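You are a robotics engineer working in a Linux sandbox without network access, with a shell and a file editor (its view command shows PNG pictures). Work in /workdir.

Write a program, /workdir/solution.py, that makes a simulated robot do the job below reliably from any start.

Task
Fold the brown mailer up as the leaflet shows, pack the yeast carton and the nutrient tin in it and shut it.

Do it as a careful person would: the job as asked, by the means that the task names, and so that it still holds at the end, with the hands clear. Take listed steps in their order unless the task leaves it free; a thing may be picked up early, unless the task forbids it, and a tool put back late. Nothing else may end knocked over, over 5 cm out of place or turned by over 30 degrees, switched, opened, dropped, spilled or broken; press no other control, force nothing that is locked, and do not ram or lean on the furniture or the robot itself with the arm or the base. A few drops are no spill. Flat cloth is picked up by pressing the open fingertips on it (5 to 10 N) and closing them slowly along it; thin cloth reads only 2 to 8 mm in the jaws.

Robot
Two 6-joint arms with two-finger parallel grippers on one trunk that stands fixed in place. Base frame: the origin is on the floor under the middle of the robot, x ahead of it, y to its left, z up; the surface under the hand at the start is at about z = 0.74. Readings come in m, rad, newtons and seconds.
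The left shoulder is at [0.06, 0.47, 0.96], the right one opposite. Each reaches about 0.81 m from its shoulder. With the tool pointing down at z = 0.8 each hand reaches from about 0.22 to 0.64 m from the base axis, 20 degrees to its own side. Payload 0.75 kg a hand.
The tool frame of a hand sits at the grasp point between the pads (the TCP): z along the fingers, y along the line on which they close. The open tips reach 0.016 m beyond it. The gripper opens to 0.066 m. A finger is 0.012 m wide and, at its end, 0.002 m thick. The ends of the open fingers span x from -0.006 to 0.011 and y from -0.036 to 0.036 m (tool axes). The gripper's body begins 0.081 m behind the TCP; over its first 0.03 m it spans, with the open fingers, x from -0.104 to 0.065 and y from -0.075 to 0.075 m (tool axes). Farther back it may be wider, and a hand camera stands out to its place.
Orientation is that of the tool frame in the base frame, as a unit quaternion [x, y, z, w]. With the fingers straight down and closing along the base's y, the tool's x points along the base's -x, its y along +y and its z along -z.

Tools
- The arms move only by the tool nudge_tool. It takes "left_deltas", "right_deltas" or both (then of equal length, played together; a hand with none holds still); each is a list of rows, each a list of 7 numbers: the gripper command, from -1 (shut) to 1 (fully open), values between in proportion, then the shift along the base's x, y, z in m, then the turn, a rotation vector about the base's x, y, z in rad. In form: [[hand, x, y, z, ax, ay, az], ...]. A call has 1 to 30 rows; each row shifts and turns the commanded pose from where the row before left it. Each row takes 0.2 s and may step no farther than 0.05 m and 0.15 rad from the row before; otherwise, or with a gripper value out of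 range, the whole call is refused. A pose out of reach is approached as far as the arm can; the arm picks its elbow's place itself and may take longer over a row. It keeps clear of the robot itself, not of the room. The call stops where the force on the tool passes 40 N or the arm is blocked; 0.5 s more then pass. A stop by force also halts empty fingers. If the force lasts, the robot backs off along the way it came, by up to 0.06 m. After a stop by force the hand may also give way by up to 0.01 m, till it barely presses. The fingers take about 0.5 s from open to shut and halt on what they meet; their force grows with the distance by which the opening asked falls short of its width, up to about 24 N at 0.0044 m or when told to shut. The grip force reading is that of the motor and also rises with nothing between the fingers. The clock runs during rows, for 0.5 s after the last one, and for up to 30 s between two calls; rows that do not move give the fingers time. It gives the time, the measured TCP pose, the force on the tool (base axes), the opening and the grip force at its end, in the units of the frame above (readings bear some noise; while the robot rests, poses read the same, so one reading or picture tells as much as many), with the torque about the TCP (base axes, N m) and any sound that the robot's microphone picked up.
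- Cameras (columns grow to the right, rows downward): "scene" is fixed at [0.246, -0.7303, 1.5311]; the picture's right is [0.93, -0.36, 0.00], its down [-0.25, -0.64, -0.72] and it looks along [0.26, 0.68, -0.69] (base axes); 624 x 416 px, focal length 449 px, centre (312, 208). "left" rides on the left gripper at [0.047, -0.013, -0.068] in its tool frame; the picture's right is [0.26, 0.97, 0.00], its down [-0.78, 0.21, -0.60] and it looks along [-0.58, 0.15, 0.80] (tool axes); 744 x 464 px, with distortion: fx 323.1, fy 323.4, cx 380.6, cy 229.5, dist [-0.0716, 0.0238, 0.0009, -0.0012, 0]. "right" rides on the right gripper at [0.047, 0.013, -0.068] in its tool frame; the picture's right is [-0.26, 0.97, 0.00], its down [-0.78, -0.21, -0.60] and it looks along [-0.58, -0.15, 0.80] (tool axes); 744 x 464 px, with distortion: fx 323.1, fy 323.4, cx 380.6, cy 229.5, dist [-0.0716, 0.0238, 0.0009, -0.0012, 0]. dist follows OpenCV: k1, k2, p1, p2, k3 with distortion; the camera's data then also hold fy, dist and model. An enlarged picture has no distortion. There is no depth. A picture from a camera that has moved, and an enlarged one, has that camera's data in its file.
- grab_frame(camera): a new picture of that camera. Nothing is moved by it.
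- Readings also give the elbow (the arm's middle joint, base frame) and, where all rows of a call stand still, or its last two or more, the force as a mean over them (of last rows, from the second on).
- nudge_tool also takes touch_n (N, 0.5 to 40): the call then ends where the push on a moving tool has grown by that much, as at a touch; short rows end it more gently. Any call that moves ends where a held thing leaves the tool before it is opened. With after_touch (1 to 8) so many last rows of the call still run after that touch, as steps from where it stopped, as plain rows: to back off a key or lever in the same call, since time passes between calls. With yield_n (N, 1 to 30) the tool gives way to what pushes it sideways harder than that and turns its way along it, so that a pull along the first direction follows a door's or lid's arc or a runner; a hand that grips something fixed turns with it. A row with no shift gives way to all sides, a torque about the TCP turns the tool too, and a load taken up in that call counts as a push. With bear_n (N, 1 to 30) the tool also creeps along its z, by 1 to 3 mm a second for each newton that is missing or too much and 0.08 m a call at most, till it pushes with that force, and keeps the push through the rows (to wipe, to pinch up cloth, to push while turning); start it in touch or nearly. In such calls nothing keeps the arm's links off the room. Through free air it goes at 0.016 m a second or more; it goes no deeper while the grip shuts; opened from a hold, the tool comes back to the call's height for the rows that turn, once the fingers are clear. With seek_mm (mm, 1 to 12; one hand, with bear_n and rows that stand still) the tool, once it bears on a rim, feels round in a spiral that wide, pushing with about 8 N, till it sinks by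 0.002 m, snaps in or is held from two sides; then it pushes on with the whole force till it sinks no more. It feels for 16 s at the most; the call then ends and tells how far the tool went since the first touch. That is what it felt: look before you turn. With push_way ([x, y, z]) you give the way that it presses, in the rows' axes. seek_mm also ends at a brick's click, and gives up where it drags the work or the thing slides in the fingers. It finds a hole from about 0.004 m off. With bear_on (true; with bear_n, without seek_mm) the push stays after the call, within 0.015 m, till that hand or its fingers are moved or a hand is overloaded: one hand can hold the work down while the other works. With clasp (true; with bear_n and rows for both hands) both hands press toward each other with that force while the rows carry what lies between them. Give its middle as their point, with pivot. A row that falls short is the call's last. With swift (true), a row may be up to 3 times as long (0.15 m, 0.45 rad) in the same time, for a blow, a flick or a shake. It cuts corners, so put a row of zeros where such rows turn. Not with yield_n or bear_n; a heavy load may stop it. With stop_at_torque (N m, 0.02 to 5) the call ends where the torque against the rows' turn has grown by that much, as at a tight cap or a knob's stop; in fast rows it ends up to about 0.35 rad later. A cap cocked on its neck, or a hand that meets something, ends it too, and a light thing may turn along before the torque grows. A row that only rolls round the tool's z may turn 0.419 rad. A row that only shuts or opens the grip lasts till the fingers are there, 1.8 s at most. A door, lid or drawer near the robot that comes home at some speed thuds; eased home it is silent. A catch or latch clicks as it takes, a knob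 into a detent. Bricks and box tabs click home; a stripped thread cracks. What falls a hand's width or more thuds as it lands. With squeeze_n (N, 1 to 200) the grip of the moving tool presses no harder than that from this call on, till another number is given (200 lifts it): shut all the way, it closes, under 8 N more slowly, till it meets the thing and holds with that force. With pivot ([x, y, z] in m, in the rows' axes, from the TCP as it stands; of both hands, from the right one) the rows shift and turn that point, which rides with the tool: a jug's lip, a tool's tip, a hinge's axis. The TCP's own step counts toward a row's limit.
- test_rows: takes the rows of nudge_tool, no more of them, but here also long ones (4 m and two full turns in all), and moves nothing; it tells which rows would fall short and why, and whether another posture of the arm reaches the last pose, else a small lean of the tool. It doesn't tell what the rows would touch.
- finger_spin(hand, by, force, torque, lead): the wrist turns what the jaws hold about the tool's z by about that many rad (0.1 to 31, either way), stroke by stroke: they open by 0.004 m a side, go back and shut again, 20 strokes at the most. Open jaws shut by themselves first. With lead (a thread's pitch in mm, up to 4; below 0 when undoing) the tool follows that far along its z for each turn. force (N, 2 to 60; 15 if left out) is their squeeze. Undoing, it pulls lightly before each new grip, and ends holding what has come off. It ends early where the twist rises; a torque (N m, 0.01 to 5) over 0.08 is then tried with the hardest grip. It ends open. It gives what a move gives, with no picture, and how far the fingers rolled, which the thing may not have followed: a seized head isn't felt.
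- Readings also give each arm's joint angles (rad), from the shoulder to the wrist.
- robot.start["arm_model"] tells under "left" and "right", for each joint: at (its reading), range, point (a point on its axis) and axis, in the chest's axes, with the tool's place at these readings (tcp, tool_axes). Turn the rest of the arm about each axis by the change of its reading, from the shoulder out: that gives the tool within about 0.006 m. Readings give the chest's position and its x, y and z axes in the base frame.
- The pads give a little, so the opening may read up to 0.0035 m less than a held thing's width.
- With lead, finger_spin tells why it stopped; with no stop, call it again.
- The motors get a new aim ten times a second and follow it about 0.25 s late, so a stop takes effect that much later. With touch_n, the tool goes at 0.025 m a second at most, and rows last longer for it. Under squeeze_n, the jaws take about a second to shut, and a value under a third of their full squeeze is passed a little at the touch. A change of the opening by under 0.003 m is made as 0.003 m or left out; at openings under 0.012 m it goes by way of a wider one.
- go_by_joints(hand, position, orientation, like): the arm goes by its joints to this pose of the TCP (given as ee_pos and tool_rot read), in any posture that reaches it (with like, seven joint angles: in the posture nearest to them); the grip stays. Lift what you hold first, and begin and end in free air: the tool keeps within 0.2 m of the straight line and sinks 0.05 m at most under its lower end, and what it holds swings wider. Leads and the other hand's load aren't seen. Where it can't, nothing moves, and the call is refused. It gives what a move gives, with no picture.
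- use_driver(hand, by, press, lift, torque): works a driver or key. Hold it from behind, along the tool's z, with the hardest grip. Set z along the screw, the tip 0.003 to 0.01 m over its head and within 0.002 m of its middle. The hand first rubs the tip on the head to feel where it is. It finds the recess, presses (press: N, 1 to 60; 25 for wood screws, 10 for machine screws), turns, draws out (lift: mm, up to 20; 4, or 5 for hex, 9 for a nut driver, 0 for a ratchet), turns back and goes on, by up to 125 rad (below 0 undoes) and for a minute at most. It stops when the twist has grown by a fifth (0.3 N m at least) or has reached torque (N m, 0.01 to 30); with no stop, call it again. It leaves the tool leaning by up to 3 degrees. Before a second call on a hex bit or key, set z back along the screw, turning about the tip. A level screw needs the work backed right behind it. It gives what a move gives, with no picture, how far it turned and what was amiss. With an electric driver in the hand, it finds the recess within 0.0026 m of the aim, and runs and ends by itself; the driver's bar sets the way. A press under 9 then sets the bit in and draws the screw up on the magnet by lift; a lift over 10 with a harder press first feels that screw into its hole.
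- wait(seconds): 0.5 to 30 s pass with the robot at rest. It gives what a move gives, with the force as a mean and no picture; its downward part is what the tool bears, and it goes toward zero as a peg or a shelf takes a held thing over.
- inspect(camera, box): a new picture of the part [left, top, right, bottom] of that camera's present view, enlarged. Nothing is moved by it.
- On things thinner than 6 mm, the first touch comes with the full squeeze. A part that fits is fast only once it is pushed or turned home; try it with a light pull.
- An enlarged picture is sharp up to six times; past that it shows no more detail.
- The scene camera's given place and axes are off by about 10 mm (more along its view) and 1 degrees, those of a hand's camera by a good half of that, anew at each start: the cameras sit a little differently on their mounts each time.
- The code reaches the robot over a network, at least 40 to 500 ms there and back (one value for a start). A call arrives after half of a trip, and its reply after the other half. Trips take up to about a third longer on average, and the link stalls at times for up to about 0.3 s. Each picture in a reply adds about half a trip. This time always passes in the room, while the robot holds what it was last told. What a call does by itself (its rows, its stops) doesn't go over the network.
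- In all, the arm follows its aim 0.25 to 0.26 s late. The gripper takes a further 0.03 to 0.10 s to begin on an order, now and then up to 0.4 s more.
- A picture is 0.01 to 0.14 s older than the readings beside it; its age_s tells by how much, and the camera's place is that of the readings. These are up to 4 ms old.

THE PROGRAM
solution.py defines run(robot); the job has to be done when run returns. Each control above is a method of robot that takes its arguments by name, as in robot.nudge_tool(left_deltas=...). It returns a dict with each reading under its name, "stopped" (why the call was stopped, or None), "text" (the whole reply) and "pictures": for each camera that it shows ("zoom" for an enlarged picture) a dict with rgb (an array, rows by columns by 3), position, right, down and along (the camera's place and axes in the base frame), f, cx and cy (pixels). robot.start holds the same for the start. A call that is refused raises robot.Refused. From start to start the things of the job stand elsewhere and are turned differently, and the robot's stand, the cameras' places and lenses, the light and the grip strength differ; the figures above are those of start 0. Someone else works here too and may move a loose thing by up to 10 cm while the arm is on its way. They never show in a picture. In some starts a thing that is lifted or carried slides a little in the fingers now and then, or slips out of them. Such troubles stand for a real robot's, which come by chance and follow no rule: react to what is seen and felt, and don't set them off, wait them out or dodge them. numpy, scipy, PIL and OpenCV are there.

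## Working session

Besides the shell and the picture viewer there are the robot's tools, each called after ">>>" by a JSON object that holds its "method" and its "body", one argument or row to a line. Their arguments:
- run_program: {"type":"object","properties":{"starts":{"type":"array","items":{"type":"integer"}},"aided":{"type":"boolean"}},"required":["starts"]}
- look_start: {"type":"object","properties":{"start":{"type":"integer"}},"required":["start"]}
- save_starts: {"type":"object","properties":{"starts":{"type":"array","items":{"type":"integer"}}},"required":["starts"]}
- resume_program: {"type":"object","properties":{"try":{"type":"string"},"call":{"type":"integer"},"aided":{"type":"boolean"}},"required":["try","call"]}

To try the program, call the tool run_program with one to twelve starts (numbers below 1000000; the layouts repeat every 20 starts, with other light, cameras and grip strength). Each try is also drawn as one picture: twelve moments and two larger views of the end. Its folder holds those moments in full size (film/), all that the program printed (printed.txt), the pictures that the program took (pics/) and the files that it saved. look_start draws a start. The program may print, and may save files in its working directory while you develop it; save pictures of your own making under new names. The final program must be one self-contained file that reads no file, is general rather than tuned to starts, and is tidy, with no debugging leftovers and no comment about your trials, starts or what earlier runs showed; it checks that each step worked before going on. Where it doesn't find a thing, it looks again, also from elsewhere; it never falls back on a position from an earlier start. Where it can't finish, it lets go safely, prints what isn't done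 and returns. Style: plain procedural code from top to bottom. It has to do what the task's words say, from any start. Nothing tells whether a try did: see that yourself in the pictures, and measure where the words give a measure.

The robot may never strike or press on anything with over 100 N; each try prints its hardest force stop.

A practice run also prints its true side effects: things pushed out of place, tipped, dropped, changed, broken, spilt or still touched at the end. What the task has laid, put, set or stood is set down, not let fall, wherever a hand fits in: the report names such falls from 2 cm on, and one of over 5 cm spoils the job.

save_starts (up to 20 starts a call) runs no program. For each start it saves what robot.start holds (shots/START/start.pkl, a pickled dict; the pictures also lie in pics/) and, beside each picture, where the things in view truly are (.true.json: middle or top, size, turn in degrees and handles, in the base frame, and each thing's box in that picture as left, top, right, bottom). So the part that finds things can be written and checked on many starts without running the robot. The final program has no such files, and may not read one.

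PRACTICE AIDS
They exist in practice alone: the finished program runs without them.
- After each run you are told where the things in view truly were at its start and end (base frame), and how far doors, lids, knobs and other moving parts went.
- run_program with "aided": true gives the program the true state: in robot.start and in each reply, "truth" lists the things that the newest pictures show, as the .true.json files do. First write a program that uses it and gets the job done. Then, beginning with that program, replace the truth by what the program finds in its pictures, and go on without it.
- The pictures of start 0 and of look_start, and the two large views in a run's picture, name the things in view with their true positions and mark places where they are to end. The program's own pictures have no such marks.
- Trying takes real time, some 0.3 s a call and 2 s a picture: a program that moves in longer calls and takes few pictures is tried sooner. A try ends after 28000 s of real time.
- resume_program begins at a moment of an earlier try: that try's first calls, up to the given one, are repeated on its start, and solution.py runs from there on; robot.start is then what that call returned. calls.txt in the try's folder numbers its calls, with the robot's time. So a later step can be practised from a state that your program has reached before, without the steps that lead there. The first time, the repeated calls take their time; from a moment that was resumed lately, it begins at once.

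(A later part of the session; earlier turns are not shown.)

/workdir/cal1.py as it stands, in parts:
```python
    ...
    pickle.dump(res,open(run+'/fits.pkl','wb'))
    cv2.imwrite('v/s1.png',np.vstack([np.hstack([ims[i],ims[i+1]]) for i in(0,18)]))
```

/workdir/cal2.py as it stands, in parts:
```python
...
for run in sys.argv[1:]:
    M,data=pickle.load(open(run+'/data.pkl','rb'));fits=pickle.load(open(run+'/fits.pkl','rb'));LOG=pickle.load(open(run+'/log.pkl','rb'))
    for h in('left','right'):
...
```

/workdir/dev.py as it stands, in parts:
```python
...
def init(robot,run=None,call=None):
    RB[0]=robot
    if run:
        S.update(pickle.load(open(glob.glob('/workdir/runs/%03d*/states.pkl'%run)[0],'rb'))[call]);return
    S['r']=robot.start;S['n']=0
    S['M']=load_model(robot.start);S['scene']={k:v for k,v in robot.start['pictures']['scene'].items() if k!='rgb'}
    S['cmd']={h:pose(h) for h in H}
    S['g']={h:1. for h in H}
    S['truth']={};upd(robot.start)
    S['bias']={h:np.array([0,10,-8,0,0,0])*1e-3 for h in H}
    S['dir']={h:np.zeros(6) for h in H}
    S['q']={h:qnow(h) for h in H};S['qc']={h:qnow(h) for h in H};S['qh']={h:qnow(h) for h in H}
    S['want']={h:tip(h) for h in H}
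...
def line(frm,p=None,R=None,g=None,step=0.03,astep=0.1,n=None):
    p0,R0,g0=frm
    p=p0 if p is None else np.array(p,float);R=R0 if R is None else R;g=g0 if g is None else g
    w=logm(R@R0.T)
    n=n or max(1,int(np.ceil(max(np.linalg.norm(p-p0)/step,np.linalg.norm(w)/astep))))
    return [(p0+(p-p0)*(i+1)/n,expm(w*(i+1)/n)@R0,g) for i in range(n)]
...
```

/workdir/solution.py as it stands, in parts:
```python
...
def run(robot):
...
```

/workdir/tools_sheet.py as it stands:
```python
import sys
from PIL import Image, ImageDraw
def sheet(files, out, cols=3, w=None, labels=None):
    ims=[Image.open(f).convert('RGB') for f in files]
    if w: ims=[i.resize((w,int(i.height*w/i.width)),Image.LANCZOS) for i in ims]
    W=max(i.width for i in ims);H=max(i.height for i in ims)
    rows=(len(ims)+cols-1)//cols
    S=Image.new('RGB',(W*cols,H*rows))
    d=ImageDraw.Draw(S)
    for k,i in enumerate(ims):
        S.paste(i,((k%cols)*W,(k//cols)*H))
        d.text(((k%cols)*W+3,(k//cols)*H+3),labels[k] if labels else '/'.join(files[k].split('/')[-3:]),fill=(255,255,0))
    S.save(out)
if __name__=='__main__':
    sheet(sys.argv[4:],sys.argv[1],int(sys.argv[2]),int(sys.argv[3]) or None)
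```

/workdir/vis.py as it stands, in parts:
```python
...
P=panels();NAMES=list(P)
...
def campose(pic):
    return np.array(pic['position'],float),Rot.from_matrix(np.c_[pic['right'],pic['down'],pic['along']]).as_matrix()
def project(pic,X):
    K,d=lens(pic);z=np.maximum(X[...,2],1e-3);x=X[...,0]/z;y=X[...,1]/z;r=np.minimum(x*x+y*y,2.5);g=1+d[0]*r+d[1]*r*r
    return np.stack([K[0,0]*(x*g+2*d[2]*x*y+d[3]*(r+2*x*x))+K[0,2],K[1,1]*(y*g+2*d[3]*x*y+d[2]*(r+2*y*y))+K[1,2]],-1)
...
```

```bash
cd /workdir
python3 -c "
import json,numpy as np
for s in range(20):
    T={}
    for c in('scene','left','right'):
        d=json.load(open('shots/%d/pics/000_%s.true.json'%(s,c)));L=[v for v in d.values() if isinstance(v,list)][0]
        for t in L: T[t['name']]=t
    print(s,[(n,v.get('centre'),v.get('size'),v.get('yaw')) for n,v in T.items() if 'brown' not in n and 'yeast' not in n and 'nutrient' not in n],end='')
print(d.keys())
"
cat > top.py <<'E'
import sys,pickle;from vis import *
def topview(pic,z=0.74,x=(0.0,0.8),y=(-0.6,0.5),res=0.004):
    X,Y=np.meshgrid(np.arange(x[1],x[0],-res),np.arange(y[1],y[0],-res),indexing='ij');c,R=campose(pic)
    C=(np.stack([X,Y,X*0+z],-1)-c)@R;p=project(pic,C);p[C[...,2]<0.02]=-9
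    return cv2.remap(pic['rgb'],p[...,0].astype('f4'),p[...,1].astype('f4'),cv2.INTER_LINEAR)
if __name__=='__main__':
    ims=[]
    for s in range(20):
        st=pickle.load(open('shots/%d/start.pkl'%s,'rb'));im=topview(st['pictures']['scene'])[...,::-1].copy()
        for n in NAMES: cv2.polylines(im,[np.round(np.c_[(0.5-P[n]['poly'][:,1]-0.02)/0.004,(0.8-P[n]['poly'][:,0]-0.32)/0.004]).astype('i4')],True,(255,255,0),1)
        cv2.putText(im,str(s),(5,15),0,0.5,(0,255,255));ims.append(im)
    cv2.imwrite('v/s1.png',np.vstack([np.hstack(ims[i:i+5]) for i in range(0,20,5)]))
E
python3 top.py
```

```text
0 []1 [('mailer leaflet', [0.579, -0.51, 0.873], [0.42, 0.193, 0.265], -83.0)]2 []3 []4 []5 []6 []7 []8 []9 []10 [('mailer leaflet', [0.613, -0.349, 0.873], [0.42, 0.193, 0.265], -80.0)]11 []12 []13 []14 []15 []16 []17 []18 []19 []dict_keys(['time_s', 'things'])
```

View /workdir/v/s1.png

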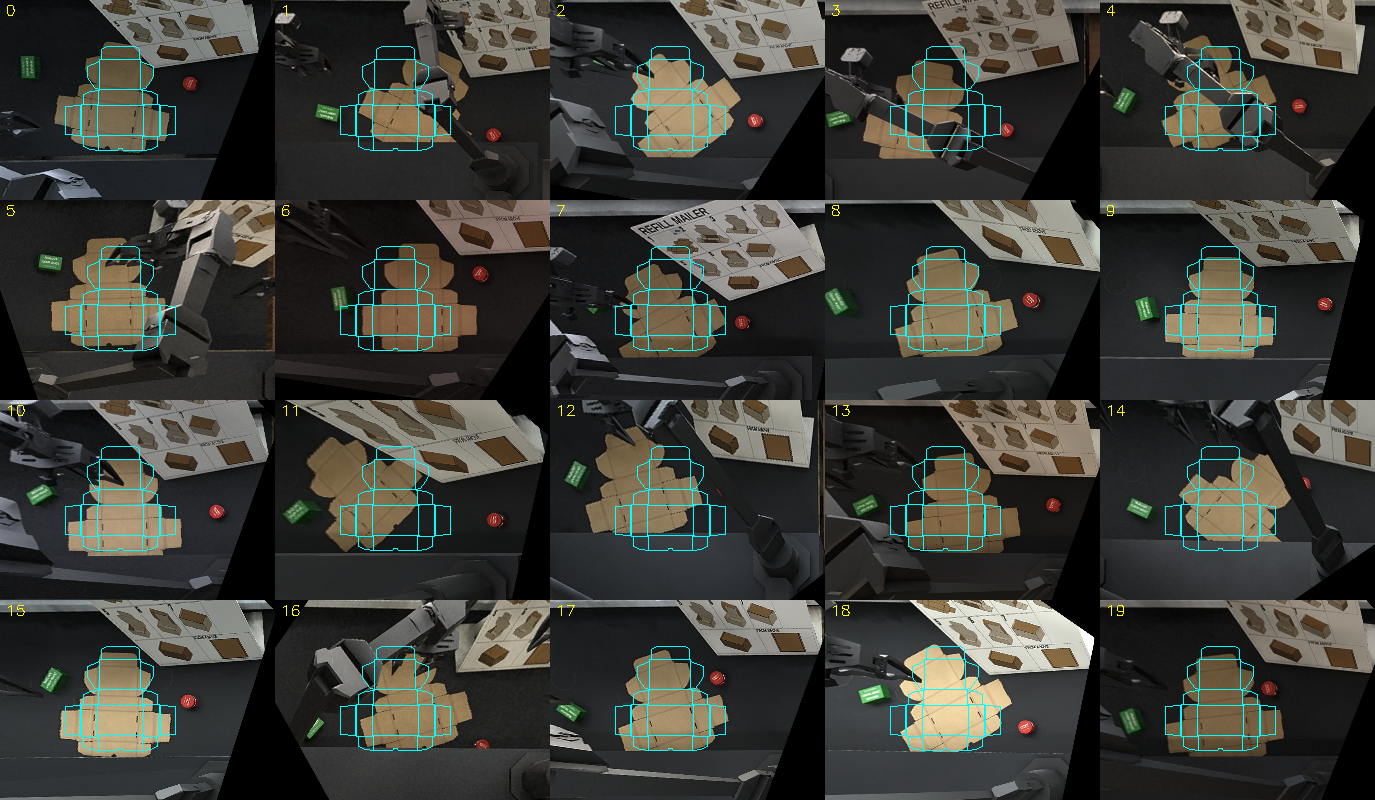

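```bash
cd /workdir && python3 tools_sheet.py v/s1.png 2 700 shots/0/pics/000_scene.png shots/0/pics/000_right.png shots/7/pics/000_scene.png shots/7/pics/000_right.png
```

```text
(no output)
```

View /workdir/v/s1.png

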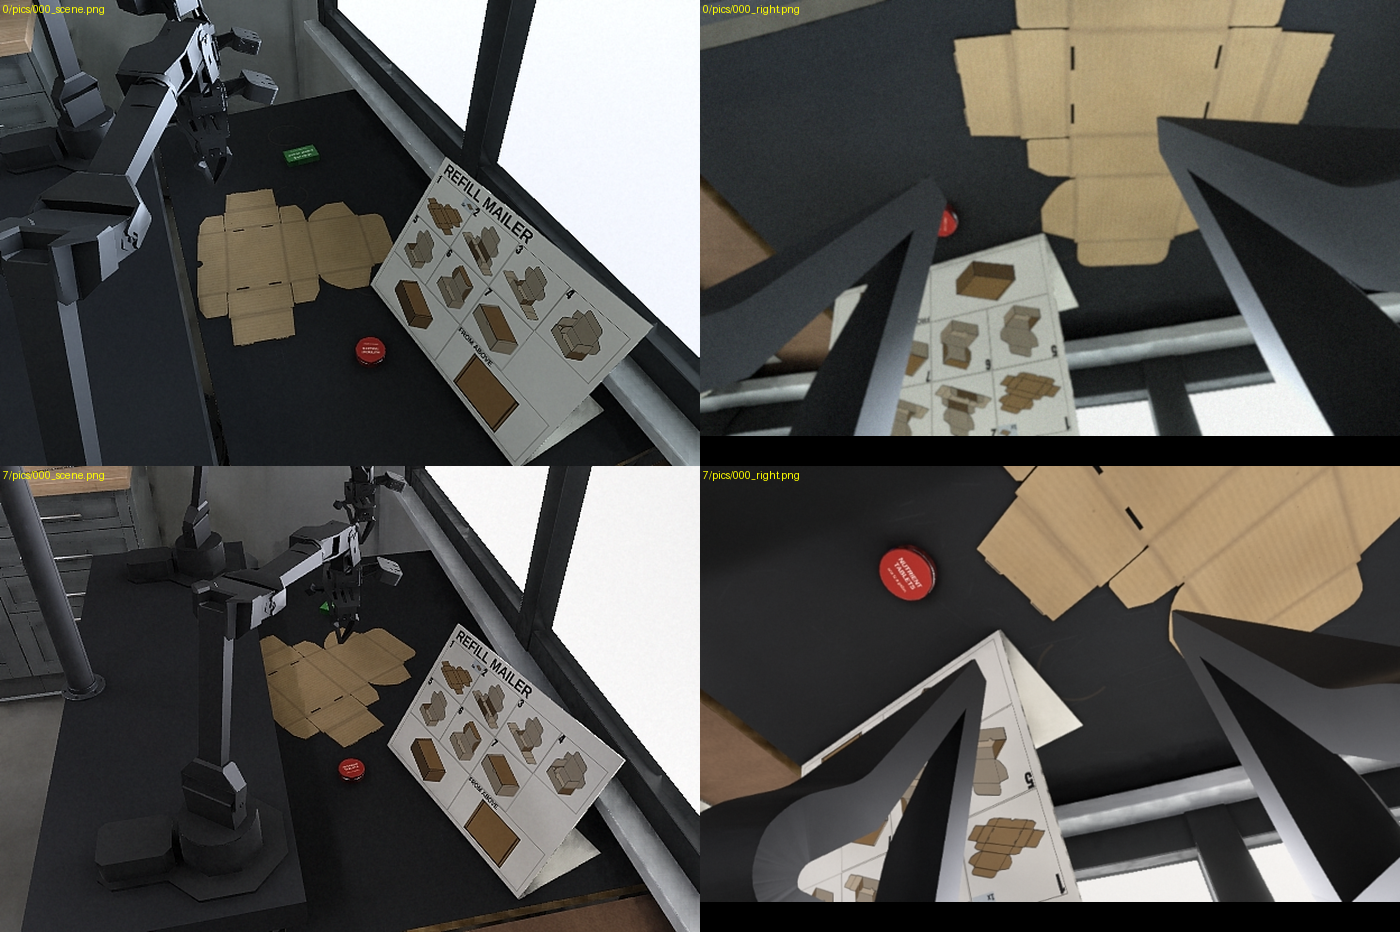

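```bash
cd /workdir && cat > t1.py <<'E'
from top import *
for run in('runs/017_start9','runs/017_start15'):
    M,data=pickle.load(open(run+'/data.pkl','rb'));fits=pickle.load(open(run+'/fits.pkl','rb'));rows=[]
    for (h,pic,r,T),f in zip(data[1:],fits):
        pic=dict(pic,position=f['c'],right=f['R'][:,0],down=f['R'][:,1],along=f['R'][:,2])
        im=topview(pic,0.74,(-0.1,0.25),(-0.3,0.4),0.002)
        if (im[40:100].sum(2)>0).mean()>0.45: 
            im=np.clip(im[...,::-1]*2.0,0,255).astype('u1')
            for x in(0.2,0.15,0.1,0.05,0): cv2.line(im,(0,int((0.25-x)/0.002)),(10,int((0.25-x)/0.002)),(0,255,255))
            cv2.putText(im,'%.3f %.3f'%(f['c'][0],f['c'][2]),(15,170),0,0.5,(0,255,255));rows.append(im)
    print(len(rows))
    if 'start9' in run: a=rows
ims=(a[::3][:6]+rows[::3])[:9]
cv2.imwrite('v/s1.png',np.vstack([np.hstack(ims[i:i+3]) for i in range(0,len(ims)//3*3,3)]))
E
python3 t1.py
```

```text
5
4
```

View /workdir/v/s1.png

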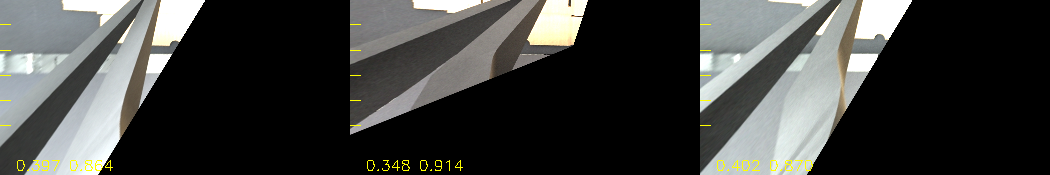

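```bash
cd /workdir && cat > t2.py <<'E'
import pickle;from kin import *
np.set_printoptions(precision=1,suppress=True,linewidth=170)
for run in('runs/017_start9','runs/017_start15'):
    M,data=pickle.load(open(run+'/data.pkl','rb'));LOG=pickle.load(open(run+'/log.pkl','rb'))
    for h in('left','right'):
        m=M[h];Q=[];C=[]
        for l in LOG:
            r=l['r'];q=ik(m,np.array(r[h+'_ee_pos']),Rot.from_quat(r[h+'_tool_rot']).as_matrix(),np.array(r[h+'_joint angles'])[IDX])[0]
            Q.append(q);C.append(ik(m,*l['cmd'][h],q)[0])
        Q=np.array(Q);E=(np.array(C)-Q)*1e3;d=np.diff(Q,axis=0);k=np.abs(d).max(1)>0.05
        print(run[-7:],h)
        for j in range(6): print('  ',j,np.round(np.sort(E[1:][k][:,j])).astype(int), 'creep',np.abs(d[~k][:,j]).max().round(4))
E
python3 t2.py
```

```text
_start9 left
   0 [-9 -8 -7 -3  2  2  3  3  6  6  7  8  9 10 13] creep 0.0038
   1 [-31 -30 -28 -24 -24 -14 -10  -4   4   8   9  11  18  19  22] creep 0.003
   2 [-32 -24 -23 -17 -14 -13 -13 -12 -12 -11  -7   0   2   6   6] creep 0.0071
   3 [-28 -25 -24 -17 -17  -5  -4  -3  -2   0   6  10  18  18  26] creep 0.016
   4 [-16 -16 -15 -10  -7  -7  -3  -3   4   5   9  13  14  17  22] creep 0.0065
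   5 [-23 -16  -8  -6  -4  -3  -2   1   3   5   6   6  11  19  28] creep 0.0137
_start9 right
   0 [-8 -2  0  3  3  4  7  7  8  8  9 13 14 15 16] creep 0.0041
   1 [-23 -23 -21 -16 -13 -12 -10  -9  -3  11  22  27  29  33  36] creep 0.0041
   2 [-62 -45 -45 -37 -30 -18 -18 -16 -11  -8  -5   0   5   5  21] creep 0.0052
   3 [-41 -35 -31 -26 -24 -21 -20 -18 -13 -11  -9  -3   0  20  21] creep 0.0065
   4 [-22 -18 -16 -11 -10  -5  -5  -4   5  12  13  13  18  22  36] creep 0.0043
   5 [-22 -14  -8   0   6   7  11  14  17  18  20  23  26  27  41] creep 0.0092
start15 left
   0 [-11 -10  -7  -5  -2  -2   0   1   2   2   3   4   9  11  12] creep 0.0028
   1 [-36 -31 -30 -28 -24 -21 -19  -4  -4   7   9  10  18  18  21] creep 0.0044
   2 [-30 -27 -17 -16 -13 -13 -10  -9  -4  -3  -1   3   5   7   9] creep 0.009
   3 [-26 -25 -21 -17 -13  -4  -3  -3   0   4   9  13  16  17  24] creep 0.0072
   4 [-22 -14 -12  -9  -9  -9  -5  -4  -1   3   5   5   7  12  24] creep 0.0081
   5 [-18 -18 -17  -6  -3  -3  -2  -2   1   2   3   6  14  14  24] creep 0.0074
start15 right
   0 [-9 -3 -1 -1  0  2  5  6  7  7  8  8 11 13 16] creep 0.0046
   1 [-27 -27 -27 -20 -18 -14 -11  -7  -6  10  19  24  24  26  30] creep 0.0067
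   2 [-53 -39 -29 -25 -25 -16 -12 -11   0   4   6   9  12  16  25] creep 0.0098
   3 [-46 -31 -31 -26 -20 -18 -16 -13  -5  -5  -4  -1  -1  24  25] creep 0.011
   4 [-34 -19 -16 -16 -14 -14  -9  -1  -1   6   7   8  10  19  32] creep 0.0097
   5 [-26 -25  -8   4   5   7   8  10  11  11  18  19  20  20  46] creep 0.0113
```

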